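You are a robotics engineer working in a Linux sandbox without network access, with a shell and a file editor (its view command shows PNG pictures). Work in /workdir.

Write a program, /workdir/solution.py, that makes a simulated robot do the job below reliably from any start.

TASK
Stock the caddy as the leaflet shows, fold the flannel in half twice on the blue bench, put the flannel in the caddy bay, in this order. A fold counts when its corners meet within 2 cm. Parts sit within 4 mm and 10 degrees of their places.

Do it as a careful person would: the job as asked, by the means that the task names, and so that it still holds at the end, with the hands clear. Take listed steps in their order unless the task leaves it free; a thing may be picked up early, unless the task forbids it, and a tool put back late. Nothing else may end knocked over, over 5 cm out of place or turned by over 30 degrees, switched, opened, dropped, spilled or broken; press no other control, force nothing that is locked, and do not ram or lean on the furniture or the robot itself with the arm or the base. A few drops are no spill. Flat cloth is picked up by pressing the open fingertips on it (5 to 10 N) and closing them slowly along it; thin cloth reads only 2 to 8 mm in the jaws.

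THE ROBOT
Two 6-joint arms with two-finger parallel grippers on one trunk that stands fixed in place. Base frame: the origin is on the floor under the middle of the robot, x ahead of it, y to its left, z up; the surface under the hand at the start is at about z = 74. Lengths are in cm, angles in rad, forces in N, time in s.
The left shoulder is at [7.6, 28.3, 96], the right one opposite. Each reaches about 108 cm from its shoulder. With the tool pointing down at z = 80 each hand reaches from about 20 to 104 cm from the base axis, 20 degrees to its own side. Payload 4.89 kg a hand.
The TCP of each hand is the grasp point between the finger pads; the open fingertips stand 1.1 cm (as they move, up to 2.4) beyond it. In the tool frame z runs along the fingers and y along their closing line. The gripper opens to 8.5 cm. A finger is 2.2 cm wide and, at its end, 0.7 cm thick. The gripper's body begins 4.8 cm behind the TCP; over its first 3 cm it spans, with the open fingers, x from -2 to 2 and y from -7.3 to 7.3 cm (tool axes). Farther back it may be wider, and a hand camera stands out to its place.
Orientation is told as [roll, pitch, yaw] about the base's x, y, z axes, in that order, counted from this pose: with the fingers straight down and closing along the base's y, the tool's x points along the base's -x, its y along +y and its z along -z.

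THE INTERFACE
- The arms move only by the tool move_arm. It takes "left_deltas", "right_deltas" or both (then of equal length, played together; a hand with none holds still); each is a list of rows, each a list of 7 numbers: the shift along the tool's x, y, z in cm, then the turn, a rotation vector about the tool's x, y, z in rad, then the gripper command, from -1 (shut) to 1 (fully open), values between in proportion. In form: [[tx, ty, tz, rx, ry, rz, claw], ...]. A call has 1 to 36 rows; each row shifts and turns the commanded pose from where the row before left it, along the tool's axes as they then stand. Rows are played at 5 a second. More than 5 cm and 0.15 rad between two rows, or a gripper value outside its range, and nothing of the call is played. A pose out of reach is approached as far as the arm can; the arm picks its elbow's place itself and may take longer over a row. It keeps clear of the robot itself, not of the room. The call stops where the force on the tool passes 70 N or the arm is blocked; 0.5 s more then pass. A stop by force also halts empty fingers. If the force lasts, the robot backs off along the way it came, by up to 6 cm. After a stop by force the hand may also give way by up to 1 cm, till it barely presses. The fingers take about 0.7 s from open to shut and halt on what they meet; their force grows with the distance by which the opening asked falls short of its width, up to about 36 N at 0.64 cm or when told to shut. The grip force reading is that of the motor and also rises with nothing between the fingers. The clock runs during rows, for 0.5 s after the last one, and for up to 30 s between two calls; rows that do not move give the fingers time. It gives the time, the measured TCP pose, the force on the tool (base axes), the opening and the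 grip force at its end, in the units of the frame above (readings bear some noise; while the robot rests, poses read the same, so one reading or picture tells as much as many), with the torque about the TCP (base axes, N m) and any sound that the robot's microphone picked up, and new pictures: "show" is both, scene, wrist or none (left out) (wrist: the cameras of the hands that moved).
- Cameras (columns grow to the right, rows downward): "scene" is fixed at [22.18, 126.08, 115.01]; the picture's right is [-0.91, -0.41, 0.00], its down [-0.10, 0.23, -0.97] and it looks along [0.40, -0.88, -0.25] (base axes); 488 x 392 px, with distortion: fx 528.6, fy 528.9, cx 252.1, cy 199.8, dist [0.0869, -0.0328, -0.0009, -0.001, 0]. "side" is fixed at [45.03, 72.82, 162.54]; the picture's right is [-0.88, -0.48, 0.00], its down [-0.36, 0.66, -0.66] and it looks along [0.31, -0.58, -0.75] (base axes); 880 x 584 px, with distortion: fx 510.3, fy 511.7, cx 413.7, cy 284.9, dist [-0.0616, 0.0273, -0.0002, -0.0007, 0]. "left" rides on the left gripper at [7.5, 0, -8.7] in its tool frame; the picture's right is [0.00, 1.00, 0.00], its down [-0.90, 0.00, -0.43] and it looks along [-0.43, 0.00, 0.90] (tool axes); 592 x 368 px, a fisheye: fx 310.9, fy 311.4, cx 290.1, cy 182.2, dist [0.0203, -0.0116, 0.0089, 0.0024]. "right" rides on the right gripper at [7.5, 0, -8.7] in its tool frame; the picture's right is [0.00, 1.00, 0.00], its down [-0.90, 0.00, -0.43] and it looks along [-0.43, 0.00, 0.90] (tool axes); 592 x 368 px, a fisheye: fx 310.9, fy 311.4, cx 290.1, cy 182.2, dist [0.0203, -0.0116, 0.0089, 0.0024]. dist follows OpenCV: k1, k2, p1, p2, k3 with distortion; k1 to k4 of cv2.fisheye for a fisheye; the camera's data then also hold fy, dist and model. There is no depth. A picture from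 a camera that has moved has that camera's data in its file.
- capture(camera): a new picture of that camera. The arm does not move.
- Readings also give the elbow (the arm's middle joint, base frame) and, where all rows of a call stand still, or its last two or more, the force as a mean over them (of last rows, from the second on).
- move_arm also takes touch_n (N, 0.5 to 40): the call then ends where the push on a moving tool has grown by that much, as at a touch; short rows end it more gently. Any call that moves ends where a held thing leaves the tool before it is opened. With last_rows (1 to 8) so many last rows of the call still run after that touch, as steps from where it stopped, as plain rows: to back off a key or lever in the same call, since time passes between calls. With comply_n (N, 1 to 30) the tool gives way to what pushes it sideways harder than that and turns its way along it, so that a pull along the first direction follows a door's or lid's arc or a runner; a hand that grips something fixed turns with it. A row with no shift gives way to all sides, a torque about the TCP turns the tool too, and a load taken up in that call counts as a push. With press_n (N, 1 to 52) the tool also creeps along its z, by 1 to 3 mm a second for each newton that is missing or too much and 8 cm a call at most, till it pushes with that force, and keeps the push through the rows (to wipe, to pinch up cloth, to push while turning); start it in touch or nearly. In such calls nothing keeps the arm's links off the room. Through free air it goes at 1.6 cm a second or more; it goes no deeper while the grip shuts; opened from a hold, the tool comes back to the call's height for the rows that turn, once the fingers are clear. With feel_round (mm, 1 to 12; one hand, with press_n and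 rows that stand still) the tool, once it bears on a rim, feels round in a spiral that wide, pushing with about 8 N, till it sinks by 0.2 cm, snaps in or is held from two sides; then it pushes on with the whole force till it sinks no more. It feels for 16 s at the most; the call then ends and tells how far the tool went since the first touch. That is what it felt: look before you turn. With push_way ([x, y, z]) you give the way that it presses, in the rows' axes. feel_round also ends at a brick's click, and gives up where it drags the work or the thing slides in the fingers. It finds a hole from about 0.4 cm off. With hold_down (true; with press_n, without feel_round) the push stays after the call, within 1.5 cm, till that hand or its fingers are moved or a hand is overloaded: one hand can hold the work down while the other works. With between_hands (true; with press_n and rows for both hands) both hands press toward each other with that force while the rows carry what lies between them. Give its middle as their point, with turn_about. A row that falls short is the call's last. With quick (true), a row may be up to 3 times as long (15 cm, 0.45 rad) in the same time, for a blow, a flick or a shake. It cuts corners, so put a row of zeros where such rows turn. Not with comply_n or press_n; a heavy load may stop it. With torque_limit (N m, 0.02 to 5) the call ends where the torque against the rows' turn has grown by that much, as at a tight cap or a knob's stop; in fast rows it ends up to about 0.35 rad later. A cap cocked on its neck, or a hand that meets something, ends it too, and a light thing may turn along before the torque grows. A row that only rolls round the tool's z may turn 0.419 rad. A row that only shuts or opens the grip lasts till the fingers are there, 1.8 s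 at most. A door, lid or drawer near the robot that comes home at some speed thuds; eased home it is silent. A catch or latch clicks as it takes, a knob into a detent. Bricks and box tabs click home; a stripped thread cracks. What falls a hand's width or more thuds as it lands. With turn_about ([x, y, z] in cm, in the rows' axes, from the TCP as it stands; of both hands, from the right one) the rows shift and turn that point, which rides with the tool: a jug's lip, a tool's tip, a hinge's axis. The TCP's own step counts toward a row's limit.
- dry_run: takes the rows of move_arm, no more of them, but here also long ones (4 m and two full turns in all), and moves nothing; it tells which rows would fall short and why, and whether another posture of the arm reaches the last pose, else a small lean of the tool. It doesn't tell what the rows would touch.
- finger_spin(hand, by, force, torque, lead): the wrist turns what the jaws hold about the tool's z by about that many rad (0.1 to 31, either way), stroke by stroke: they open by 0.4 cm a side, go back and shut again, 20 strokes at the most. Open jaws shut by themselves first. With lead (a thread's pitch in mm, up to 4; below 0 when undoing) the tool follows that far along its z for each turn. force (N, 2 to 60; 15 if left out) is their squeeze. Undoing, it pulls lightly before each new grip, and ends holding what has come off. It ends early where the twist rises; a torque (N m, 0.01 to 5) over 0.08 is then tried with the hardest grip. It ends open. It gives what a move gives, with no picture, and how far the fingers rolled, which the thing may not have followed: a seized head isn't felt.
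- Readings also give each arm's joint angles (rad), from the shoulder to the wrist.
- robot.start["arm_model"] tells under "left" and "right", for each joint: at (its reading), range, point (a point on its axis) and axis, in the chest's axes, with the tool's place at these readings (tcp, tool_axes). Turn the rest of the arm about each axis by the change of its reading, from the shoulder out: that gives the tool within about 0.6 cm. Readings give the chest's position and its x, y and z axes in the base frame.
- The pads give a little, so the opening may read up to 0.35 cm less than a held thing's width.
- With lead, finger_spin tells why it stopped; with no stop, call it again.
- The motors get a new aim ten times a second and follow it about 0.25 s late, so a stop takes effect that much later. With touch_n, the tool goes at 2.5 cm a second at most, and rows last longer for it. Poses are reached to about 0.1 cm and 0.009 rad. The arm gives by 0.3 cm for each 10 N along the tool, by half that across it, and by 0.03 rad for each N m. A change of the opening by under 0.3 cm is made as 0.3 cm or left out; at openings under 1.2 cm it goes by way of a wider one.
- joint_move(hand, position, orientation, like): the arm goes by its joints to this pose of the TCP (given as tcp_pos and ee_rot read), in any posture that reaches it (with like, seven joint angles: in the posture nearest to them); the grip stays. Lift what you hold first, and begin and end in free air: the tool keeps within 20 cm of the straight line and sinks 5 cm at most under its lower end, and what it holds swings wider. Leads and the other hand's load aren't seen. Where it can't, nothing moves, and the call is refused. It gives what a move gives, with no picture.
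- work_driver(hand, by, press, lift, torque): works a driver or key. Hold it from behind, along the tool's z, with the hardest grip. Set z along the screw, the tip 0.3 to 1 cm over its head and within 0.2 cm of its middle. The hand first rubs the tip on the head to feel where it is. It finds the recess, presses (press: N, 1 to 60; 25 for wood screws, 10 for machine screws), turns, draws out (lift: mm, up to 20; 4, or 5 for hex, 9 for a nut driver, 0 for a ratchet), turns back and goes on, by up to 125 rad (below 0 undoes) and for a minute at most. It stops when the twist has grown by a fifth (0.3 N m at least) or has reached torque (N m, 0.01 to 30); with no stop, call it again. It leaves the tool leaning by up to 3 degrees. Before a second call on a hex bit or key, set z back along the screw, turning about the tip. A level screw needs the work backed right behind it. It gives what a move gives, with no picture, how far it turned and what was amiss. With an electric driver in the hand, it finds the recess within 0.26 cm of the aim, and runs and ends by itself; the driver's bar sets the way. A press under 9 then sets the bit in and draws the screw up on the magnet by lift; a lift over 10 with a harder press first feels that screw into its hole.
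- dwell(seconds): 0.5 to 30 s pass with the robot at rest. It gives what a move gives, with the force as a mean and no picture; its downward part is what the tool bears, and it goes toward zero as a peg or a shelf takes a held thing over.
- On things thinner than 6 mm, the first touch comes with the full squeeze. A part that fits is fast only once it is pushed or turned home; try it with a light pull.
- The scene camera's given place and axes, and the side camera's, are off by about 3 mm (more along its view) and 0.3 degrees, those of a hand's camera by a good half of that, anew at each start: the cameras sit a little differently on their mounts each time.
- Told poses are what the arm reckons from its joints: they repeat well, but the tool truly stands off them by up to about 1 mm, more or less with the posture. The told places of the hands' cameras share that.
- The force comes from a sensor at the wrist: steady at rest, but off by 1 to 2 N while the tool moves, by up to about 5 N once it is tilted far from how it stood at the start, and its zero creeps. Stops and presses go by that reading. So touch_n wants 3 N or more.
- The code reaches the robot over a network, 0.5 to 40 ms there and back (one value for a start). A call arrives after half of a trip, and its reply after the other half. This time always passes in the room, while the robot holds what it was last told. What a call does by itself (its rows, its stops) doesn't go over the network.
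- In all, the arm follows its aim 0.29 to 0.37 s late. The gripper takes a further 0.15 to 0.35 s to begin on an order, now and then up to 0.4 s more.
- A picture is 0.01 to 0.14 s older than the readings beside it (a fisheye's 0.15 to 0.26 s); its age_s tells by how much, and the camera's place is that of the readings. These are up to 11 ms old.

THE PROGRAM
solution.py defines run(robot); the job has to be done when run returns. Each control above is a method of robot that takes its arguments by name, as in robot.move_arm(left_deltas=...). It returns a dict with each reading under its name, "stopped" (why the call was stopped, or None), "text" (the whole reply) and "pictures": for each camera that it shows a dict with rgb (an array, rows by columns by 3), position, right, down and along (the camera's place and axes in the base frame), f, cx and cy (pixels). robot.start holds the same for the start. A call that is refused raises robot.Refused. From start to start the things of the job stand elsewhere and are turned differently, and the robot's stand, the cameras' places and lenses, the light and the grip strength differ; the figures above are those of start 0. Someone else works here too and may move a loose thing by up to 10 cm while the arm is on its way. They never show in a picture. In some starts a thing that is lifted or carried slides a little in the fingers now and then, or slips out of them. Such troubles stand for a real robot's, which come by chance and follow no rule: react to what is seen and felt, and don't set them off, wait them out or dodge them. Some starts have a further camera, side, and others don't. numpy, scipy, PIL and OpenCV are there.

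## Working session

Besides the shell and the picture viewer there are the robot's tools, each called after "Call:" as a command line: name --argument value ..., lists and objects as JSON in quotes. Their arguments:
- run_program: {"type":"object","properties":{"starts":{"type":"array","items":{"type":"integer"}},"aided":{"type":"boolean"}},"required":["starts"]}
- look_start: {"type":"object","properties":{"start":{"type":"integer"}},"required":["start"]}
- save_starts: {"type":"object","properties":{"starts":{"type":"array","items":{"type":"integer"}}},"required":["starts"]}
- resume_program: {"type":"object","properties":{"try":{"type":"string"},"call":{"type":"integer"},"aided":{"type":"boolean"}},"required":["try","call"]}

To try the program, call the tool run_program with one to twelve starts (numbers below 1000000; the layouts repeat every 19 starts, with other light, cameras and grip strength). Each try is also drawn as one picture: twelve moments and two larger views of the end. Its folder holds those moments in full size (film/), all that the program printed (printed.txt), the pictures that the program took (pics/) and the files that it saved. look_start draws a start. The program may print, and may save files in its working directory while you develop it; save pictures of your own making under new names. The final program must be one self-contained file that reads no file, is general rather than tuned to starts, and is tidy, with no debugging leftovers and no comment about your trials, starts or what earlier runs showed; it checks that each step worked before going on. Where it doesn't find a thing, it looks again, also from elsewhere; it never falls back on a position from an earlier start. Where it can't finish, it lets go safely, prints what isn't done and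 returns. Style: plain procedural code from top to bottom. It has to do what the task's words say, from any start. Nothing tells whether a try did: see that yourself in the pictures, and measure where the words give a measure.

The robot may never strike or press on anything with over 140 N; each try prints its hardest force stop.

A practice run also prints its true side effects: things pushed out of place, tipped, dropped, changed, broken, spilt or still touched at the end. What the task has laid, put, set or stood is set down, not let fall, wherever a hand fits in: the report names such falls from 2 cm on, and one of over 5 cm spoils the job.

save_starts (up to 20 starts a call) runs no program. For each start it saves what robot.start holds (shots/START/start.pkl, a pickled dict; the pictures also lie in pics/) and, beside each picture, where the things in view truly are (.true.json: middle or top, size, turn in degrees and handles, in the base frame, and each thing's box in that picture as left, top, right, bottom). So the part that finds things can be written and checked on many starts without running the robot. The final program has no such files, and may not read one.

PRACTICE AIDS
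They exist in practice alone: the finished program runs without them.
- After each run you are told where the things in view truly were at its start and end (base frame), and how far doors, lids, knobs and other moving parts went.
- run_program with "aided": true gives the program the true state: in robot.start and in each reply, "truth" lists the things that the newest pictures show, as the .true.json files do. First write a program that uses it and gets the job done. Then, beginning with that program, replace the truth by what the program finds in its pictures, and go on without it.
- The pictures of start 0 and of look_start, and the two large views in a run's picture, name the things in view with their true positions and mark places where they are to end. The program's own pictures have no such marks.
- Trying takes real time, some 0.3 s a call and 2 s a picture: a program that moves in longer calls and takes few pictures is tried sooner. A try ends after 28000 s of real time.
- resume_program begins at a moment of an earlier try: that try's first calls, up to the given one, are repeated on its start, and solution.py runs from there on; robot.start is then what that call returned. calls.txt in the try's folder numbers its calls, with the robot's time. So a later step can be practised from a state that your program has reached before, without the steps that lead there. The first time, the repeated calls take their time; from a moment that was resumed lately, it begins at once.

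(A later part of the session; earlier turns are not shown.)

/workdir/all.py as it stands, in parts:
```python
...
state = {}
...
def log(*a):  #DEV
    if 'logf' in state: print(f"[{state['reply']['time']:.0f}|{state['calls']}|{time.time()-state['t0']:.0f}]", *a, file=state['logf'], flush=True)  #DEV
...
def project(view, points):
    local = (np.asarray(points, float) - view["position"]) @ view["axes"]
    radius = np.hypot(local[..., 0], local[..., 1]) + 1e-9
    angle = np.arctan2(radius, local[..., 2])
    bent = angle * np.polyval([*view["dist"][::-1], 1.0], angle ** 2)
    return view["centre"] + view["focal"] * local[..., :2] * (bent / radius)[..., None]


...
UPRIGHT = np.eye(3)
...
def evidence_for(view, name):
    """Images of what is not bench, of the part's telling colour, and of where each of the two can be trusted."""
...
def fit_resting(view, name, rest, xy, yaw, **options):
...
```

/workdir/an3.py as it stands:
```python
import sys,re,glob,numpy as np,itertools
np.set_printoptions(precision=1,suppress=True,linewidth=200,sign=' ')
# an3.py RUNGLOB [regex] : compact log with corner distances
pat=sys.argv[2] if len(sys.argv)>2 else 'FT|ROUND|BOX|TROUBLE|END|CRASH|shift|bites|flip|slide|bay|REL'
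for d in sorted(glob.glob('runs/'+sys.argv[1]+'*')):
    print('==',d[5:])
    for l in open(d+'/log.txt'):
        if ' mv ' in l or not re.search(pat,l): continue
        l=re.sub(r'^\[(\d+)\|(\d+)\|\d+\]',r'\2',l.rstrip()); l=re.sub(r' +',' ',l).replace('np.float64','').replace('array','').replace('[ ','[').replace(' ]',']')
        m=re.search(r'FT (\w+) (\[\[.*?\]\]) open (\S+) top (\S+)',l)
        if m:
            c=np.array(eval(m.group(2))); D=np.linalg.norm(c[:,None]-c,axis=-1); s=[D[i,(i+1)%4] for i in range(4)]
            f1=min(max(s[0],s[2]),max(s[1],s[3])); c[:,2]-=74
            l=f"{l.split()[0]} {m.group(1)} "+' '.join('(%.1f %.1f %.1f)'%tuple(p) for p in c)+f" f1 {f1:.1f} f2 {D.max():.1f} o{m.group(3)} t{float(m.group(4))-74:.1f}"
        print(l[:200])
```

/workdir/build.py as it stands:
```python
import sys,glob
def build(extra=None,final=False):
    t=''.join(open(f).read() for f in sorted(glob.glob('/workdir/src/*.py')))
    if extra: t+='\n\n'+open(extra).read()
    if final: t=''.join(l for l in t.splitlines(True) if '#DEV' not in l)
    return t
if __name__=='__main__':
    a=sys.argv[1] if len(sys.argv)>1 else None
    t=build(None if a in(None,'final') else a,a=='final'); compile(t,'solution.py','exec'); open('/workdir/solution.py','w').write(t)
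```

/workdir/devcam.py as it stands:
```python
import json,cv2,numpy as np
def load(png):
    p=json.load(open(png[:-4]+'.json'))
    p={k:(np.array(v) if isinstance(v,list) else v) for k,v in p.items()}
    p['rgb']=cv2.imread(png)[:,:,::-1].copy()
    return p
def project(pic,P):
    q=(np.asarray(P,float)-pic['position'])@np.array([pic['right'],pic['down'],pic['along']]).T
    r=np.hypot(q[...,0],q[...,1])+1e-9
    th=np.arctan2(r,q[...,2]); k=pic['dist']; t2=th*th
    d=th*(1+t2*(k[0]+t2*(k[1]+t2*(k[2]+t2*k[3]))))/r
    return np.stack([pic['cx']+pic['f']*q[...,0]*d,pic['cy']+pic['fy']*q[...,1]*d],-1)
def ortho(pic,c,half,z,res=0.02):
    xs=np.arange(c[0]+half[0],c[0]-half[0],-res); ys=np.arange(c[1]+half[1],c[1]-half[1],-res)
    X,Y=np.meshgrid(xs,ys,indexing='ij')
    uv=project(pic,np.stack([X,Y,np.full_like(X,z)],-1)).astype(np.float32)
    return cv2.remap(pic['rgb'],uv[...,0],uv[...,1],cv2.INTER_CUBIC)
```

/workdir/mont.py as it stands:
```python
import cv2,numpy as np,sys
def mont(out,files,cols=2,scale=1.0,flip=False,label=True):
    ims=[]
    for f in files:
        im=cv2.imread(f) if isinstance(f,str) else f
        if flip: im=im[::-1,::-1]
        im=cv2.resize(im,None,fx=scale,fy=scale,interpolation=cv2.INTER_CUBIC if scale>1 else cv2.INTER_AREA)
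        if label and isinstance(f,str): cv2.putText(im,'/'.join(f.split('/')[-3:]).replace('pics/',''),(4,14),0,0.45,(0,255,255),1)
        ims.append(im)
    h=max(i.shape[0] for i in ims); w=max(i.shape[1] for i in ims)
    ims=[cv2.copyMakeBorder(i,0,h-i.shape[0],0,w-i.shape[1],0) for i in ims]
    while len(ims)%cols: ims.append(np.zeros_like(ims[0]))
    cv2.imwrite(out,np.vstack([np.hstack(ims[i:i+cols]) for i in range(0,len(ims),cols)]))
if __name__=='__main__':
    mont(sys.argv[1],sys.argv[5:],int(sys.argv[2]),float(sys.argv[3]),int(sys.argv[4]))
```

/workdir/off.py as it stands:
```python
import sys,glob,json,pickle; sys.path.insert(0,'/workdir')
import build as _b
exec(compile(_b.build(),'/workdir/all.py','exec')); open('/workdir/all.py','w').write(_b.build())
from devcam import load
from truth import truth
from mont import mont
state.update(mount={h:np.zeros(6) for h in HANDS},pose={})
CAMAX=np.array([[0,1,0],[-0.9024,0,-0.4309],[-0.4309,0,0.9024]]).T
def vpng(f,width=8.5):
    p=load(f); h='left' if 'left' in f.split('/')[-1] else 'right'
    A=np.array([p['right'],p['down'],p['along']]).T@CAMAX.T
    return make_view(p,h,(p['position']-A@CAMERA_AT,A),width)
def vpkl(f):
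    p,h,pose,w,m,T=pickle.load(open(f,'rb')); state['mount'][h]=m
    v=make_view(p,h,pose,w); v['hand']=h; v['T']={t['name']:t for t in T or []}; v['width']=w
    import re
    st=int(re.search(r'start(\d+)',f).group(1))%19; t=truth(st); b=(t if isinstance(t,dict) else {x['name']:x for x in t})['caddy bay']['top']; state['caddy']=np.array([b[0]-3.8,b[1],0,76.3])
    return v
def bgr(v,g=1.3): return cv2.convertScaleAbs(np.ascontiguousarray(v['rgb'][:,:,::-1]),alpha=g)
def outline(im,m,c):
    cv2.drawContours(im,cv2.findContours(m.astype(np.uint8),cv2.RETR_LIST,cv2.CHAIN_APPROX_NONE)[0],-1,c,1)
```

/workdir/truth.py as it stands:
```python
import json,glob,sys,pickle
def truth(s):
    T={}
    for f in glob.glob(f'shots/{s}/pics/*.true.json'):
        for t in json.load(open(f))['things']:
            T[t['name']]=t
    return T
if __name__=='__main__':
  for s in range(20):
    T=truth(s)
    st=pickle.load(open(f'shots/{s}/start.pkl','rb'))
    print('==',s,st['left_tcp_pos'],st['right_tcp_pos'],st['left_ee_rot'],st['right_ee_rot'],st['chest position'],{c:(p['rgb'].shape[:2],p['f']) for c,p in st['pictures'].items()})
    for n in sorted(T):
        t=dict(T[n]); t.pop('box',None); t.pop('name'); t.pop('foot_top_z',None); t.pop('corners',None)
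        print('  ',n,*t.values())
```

```bash
cd /workdir
python3 - <<'E'
import glob,re
for f in sorted(glob.glob('runs/0[0-9][0-9]_start*/log.txt')):
    L=open(f).read().splitlines()
    for i,l in enumerate(L):
        if 'slipped' in l and 'flannel' not in l and 'TROUBLE' in l:
            mv=[x for x in L[max(0,i-6):i] if ' mv ' in x]
            print(f[5:16],l[-45:],'|',re.sub(r' +',' ',mv[-1])[:50] if mv else '')
E
python3 - <<'E'
from off import *
for f,xy in (('038_start39/v0002',(62.1,40.6)),('038_start39/v0003',(62.1,40.6)),('038_start40/v0002',(74,41.2)),('038_start34/v0002',(66.4,46.9))):
    v=vpkl('runs/'+f+'.pkl'); p=project(v,np.array([[xy[0]+dx,xy[1]+dy,78.6] for dx,dy in((0,0),(1.3,0),(-1.3,0),(0,1.3),(0,-1.3))])).round().astype(int)
    print(f,state['blue',v['hand']]); 
    for x,y in p: 
        if x<592: print('  ',v['rgb'][y,x],v['red'][y,x].round(2),v['blue'][y,x].round(2),v['light'][y,x].round(2))
E
grep -E "ROUND|PINCH|place|SPREAD|KITE|FT (hang|laid)" runs/038_start35/log.txt | cut -c1-50 | head -24; grep -h "FT \(stroked\|patted\|pat\)" runs/03[56]*/log.txt | cut -c1-130 | head
```

```text
005_start1/ 5] TROUBLE the jar slipped out of the fingers | [77|51|85] mv right [ 70.41 -30.45 86.54] err [ 0.
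011_start1/ E the white dauber slipped out of the fingers | [236|163|314] mv right [66.06 -7.73 88.27] err [-2
011_start2/  TROUBLE the brush slipped out of the fingers | [139|89|207] mv right [ 67.84 -39.86 87.03] err [-
031_start20 8] TROUBLE the jar slipped out of the fingers | [43|25|88] mv left [62.24 40.62 86.86] err [ 0. -0
031_start21 5] TROUBLE the jar slipped out of the fingers | [82|50|155] mv right [64.55 -8.03 86.87] err [ 0.0
031_start21  TROUBLE the brush slipped out of the fingers | [169|110|299] mv right [64.22 -8.17 86.58] err [ 0
031_start23 3] TROUBLE the jar slipped out of the fingers | [84|50|143] mv right [59.53 -0.05 86.76] err [0. 0
031_start23  TROUBLE the brush slipped out of the fingers | [190|118|323] mv right [59.57 0.02 87.14] err [0. 
031_start23 TROUBLE the eraser slipped out of the fingers | [351|216|593] mv right [59.43 0.03 86.31] err [ 0.
031_start23 E the white dauber slipped out of the fingers | [448|280|770] mv right [59.45 -0.02 88.31] err [-0
031_start23 BLE the red dauber slipped out of the fingers | [505|320|869] mv right [69.68 10.14 88.29] err [-0
031_start23 BLE the red dauber slipped out of the fingers | [587|372|1022] mv right [59.54 0.02 88.32] err [ 0
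031_start25 5] TROUBLE the jar slipped out of the fingers | [50|30|85] mv right [63.9 -7.73 86.81] err [ 0.02 
031_start25  TROUBLE the brush slipped out of the fingers | [145|93|240] mv right [63.89 -7.68 87.18] err [0. 
031_start25 TROUBLE the eraser slipped out of the fingers | [313|190|548] mv right [64.08 -7.67 86.31] err [0.
031_start25 E the white dauber slipped out of the fingers | [433|268|758] mv right [63.89 -7.78 88.32] err [ 0
031_start25 BLE the red dauber slipped out of the fingers | [600|372|1088] mv right [64.02 -7.78 88.31] err [0
031_start27 8] TROUBLE the jar slipped out of the fingers | [74|44|128] mv right [69.16 -7.14 86.73] err [-0.0
031_start27 1] TROUBLE the jar slipped out of the fingers | [97|64|161] mv right [69.08 -7.23 86.79] err [ 0.0
031_start27  TROUBLE the brush slipped out of the fingers | [235|158|391] mv right [69.03 -7.27 87.11] err [-0
031_start27  TROUBLE the brush slipped out of the fingers | [257|175|426] mv right [ 69.34 -19.24 87.14] err [
031_start27 TROUBLE the eraser slipped out of the fingers | [383|254|646] mv right [69.04 -7.21 86.35] err [-0
031_start27 E the white dauber slipped out of the fingers | [481|319|811] mv right [68.94 -7.28 88.43] err [0.
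031_start27 BLE the red dauber slipped out of the fingers | [666|434|1123] mv right [68.93 -7.28 88.36] err [ 
031_start28  TROUBLE the brush slipped out of the fingers | [118|75|196] mv left [64.36 -2.47 80.72] err [0.11
031_start29 2] TROUBLE the jar slipped out of the fingers | [88|59|162] mv right [73.47 -2.23 86.87] err [ 0.0
031_start29  TROUBLE the brush slipped out of the fingers | [182|121|311] mv right [73.54 -2.24 87.17] err [ 0
031_start29  TROUBLE the brush slipped out of the fingers | [269|173|471] mv right [73.53 -2.13 87.22] err [-0
031_start29 TROUBLE the eraser slipped out of the fingers | [330|216|591] mv right [73.51 -2.25 86.44] err [0.
031_start31 4] TROUBLE the jar slipped out of the fingers | [84|48|134] mv right [74.01 -0.04 86.89] err [ 0.0
031_start31  TROUBLE the brush slipped out of the fingers | [195|121|314] mv right [73.99 0.03 87.16] err [0. 
031_start31 TROUBLE the eraser slipped out of the fingers | [296|186|489] mv right [73.97 0.06 86.24] err [ 0.
038_start36 TROUBLE the eraser slipped out of the fingers | [232|146|319] mv right [ 67.41 -25.06 86.27] err [
038_start36 E the white dauber slipped out of the fingers | [325|215|430] mv left [64.55 -0.05 85. ] err [ 0.0
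038_start39/v0002 [ 98.6  116.19 141.15]
   [253 204  72] 0.37 -1.22 0.57
   [205 158  52] 0.42 -1.29 0.32
   [255 255 175] 0.17 -0.57 0.79
   [248 201  85] 0.36 -0.99 0.53
   [253 205  73] 0.37 -1.21 0.57
038_start39/v0003 [ 99.99 117.85 137.64]
038_start40/v0002 [ 65.39  79.23 102.13]
   [129 100  31] 0.45 -1.38 0.25
   [122  94  31] 0.46 -1.35 0.16
   [145 113  38] 0.44 -1.33 0.37
   [128  97  30] 0.46 -1.39 0.23
   [129 101  34] 0.44 -1.35 0.24
038_start34/v0002 [ 66.29  83.28 104.41]
   [168 135  43] 0.44 -1.33 0.5
   [132 106  33] 0.45 -1.35 0.26
   [217 178  64] 0.42 -1.25 0.76
   [151 121  38] 0.44 -1.33 0.41
   [171 139  48] 0.44 -1.3 0.5
[368|229|532] ROUND 0 folds 0 share 0.21 stale 0
[368|229|532] SPREAD None
[389|235|599] PINCH left [82.28 13.6 ] 3.6 h 0.36 
[389|235|600] place [75. 19.] angle -1.54 room 4.3
[399|238|643] FT hang [[83.9, -22.4, 86.4], [75.1,
[408|241|681] KITE 33.6 [ 73.73 -14.44] {'right': 
[421|246|729] PINCH right [68.82 -8.65] 3.6 h -0.0
[421|246|731] place [70.  0.] angle 0.00 room 3.5 
[429|248|767] FT hang [[104.8, -2.3, 79.2], [102.3
[435|250|797] FT laid [[95.6, -3.5, 74.6], [73.5, 
[444|256|817] ROUND 1 folds 0 share 0.69 stale 0
[444|256|817] SPREAD (np.float64(20.9), np.True_, 
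[467|263|877] PINCH left [91.94 -5.44] 3.6 h 0.5 w
[467|263|877] PINCH right [ 75.1  -17.59] 3.6 h -0
[467|263|879] place [ 87. -14.] angle 3.14 room 1.
[477|265|907] FT hang [[54.0, -1.4, 104.6], [52.5,
[482|267|923] FT laid [[88.2, -0.4, 74.1], [88.5, 
[492|273|935] ROUND 2 folds 0 share 0.97 stale 0
[507|284|978] ROUND 3 folds 0 share 0.97 stale 0
[507|284|978] SPREAD (np.float64(20.9), np.True_, 
[523|291|1018] PINCH left [83.67 -2.92] 3.6 h 0.05
[523|291|1018] PINCH right [ 85.04 -23.63] 3.6 h -
[523|291|1019] place [ 87. -14.] angle -3.14 room 
[532|293|1060] FT hang [[51.6, 0.0, 107.6], [52.7,
[587|344|117] FT stroked [[72.7, 12.9, 75.1], [73.2, 13.6, 74.1], [58.9, -16.5, 74.7], [58.7, -15.9, 74.8]] open 0.49 top 76.0 sid
[589|346|124] FT patted [[72.7, 12.9, 75.1], [73.2, 13.6, 74.1], [58.9, -16.5, 74.7], [58.7, -15.9, 74.8]] open 0.49 top 76.0 side
[654|380|277] FT stroked [[72.7, 12.9, 75.1], [73.2, 13.6, 74.1], [58.9, -16.5, 74.7], [58.7, -15.9, 74.8]] open 0.49 top 76.0 sid
[656|382|287] FT patted [[72.7, 12.9, 75.1], [73.2, 13.6, 74.1], [58.9, -16.5, 74.7], [58.7, -15.9, 74.8]] open 0.49 top 76.0 side
[587|344|118] FT stroked [[85.3, 2.3, 74.5], [85.5, 2.1, 74.1], [85.1, 1.8, 76.7], [85.2, 1.7, 76.6]] open 0.26 top 77.9 sides [2.
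[589|346|125] FT patted [[85.3, 2.3, 74.4], [85.5, 2.1, 74.1], [85.2, 1.8, 75.9], [85.4, 1.6, 75.8]] open 0.26 top 77.3 sides [1.6
[653|380|285] FT stroked [[73.8, -31.3, 77.3], [74.3, -30.6, 74.6], [72.9, -32.1, 77.7], [74.7, -30.5, 77.6]] open 0.26 top 77.7 s
[656|382|294] FT patted [[73.9, -31.3, 76.8], [74.3, -30.6, 74.6], [72.8, -32.1, 77.1], [74.8, -30.4, 76.9]] open 0.26 top 77.1 si
```

```bash
cd /workdir; cat > t24.py <<'E'
from off import *
ims=[]
for f,name,xy in (('038_start39/v0002','jar',(62.1,40.6)),('038_start40/v0002','jar',(74,41.2)),('038_start40/v0002','brush',(63.6,42.3)),('038_start39/v0002','white dauber',(64.3,19.5))):
    v=vpkl('runs/'+f+'.pkl'); x,y=project(v,np.array([*xy,76.3])).round().astype(int)
    ev=evidence_for(v,name); s=np.s_[max(y-35,0):y+35,x-35:x+35]
    p=fit_resting(v,name,UPRIGHT,xy,1.4); print(p['middle'],p['match'])
    row=[bgr(v,1.0)[s]]+[cv2.cvtColor((np.float32(e[s])*255).astype(np.uint8),cv2.COLOR_GRAY2BGR) for e in ev[:3]]
    ims+=[cv2.resize(r,(210,210),interpolation=cv2.INTER_NEAREST) for r in row]
mont('v/a.png',ims,8,0.9)
E
python3 t24.py
```

```text
[61.9  40.11 76.3 ] 0.2552064803853742
[73.85 41.21 76.3 ] 0.7426620608163429
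[63.5  42.34 75.9 ] 0.5314629083722381
[64.25 19.51 76.95] 0.7704921212381151
```

View /workdir/v/a.png

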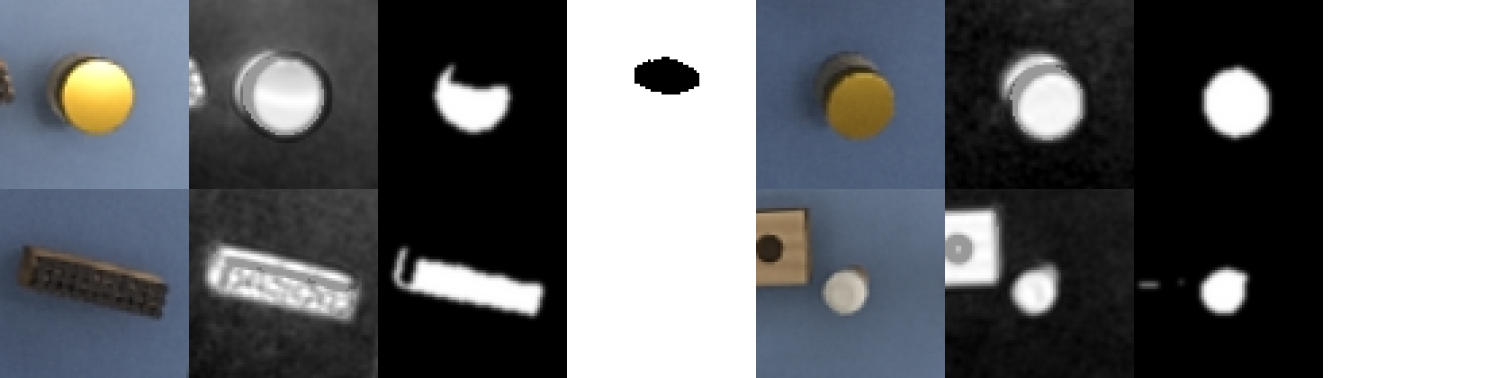

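```bash
cd /workdir; for a in 038_start33 038_start35 038_start38 038_start48; do python3 an3.py $a 'BOX [01]|REL (gripped|down)|flip draw|shift \[|front' | grep -B1 -A6 "flip draw" | grep -v "^--" | sed 's/wrong.*//; s/REL //' | awk '/BOX/{printf "\n"} {$1=""; printf "%s |", $0}' | grep "flip" | cut -c1-330; grep -h "front" runs/$a/log.txt | cut -c1-90; done; python3 - <<'E'
import re
# sim time vs. real time spent
L=open('runs/038_start35/log.txt').read().splitlines()
p=None
for l in L:
    m=re.match(r'\[(\d+)\|(\d+)\|(\d+)\](.*)',l)
    if not m: continue
    t,c,r=map(int,m.groups()[:3])
    if 256<=c<=284 and p and (t-p[0]>0): print(c,t-p[0],r-p[2],m.group(4).split()[:2],end='; ')
    p=(t,c,r)
E
```

```text
 BOX 0 [72.04 -7.08 0.01 28.88 33.18] | flip draw 0 pitch -0.1 | gripped left [59.55 6.69 74.79] 0.2 | gripped right [59.57 -21.35 74.81] 0.2 | shift [-0.15 -0.07] 0.39 | down left [84.37 7.17 75.5] 0.2 | down right [82.81 -21.15 75.55] 0.2 |
 BOX 1 [74.2 -4.52 -0. 33.46 14.54] | flip draw 0 pitch 0.0 | gripped left [59.62 0.29 74.75] 0.29 | gripped right [59.62 -9.4 74.72] 0.32 | shift [-0.34 0.18] 1.0 | down left [86.52 0.39 75.56] 0.32 | down right [86.53 -9.31 75.47] 0.35 | gripped right [59.56 -9.03 74.78] 0.61 |
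[334|207|515] front 574 (array([59.86,  0.  ]), -0.0007339266453269475)
 BOX 0 [68.96 -14.7 0.01 33.05 29.09] | flip draw 0 pitch 0.0 | gripped left [54.48 -2.56 74.86] 0.2 | gripped right [54.53 -27.24 74.85] 0.2 | shift [0.24 0.32] 0.46 | down left [82.71 -2.24 75.52] 0.2 | down right [83.58 -25.78 75.52] 0.2 |
 BOX 1 [66.83 -10.56 0.01 29.75 16.66] | flip draw 1 pitch -0.3 | gripped left [54.51 -4.51 74.74] 0.27 | gripped right [54.51 -16.86 74.74] 0.36 | shift [-0.17 0.46] 1.0 | down left [76.75 -3.79 75.48] 0.27 | down right [77. -16.14 75.53] 0.32 | gripped right [54.52 -12.38 74.97] 0.44 |
[366|226|527] front 574 (array([54.76,  0.  ]), 0.0019667654799264966)
 BOX 0 [73.96 -14.55 -0. 32.65 28.93] | flip draw 1 pitch 0.1 | gripped left [59.42 -2.8 74.8] 0.2 | gripped right [59.29 -26.56 74.74] 0.16 | shift [-0.15 0.02] 0.48 | down left [85.95 -2.71 75.48] 0.2 | down right [85.65 -26.21 75.49] 0.16 |
 BOX 1 [71.99 -10.43 -0.02 29.11 16.33] | flip draw 1 pitch -0.1 | gripped left [59.43 -4.28 74.74] 0.28 | gripped right [59.36 -15.92 74.77] 0.28 | shift [-0.16 -0.28] 1.0 | down left [81.82 -5.1 75.44] 0.28 | down right [81.42 -16.66 75.44] 0.28 | gripped right [59.41 -15.2 74.98] 0.44 |
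[335|215|466] front 575 (array([59.74,  0.  ]), -0.0044441954696348325)
 BOX 0 [76.96 -8.7 -0. 29.38 33.1] | flip draw 0 pitch 0.0 | gripped left [64.45 5.55 74.77] 0.21 | gripped right [64.39 -22.72 74.79] 0.21 | shift [0.06 0.18] 0.38 | down left [87.47 5.55 75.46] 0.21 | down right [88.38 -22.68 75.43] 0.21 |
 BOX 1 [78.86 -2.42 -0.02 33.88 14.57] | flip draw 1 pitch 0.2 | gripped left [64.47 2.86 74.7] 0.32 | gripped right [64.47 -7.29 74.7] 0.32 | shift [0.08 -0.57] 1.0 | down left [91.36 1.31 75.56] 0.32 | down right [91.12 -8.78 75.54] 0.32 |
[355|228|513] front 575 (array([64.78,  0.  ]), -0.0027399221725766727)
257 7 7 ['mv', 'left']; 260 2 2 ['mv', 'left']; 261 2 4 ['mv', 'left']; 262 3 8 ['mv', 'right']; 263 9 36 ['mv', 'left']; 264 10 28 ['mv', 'left']; 266 5 15 ['mv', 'left']; 268 3 4 ['mv', 'left']; 269 2 2 ['mv', 'left']; 270 1 1 ['mv', 'left']; 271 4 2 ['mv', 'left']; 274 4 3 ['mv', 'left']; 275 2 5 ['mv', 'left']; 276 3 7 ['mv', 'right']; 278 1 9 ['mv', 'left']; 280 2 5 ['mv', 'left']; 281 1 5 ['mv', 'left']; 282 2 4 ['mv', 'left']; 
```

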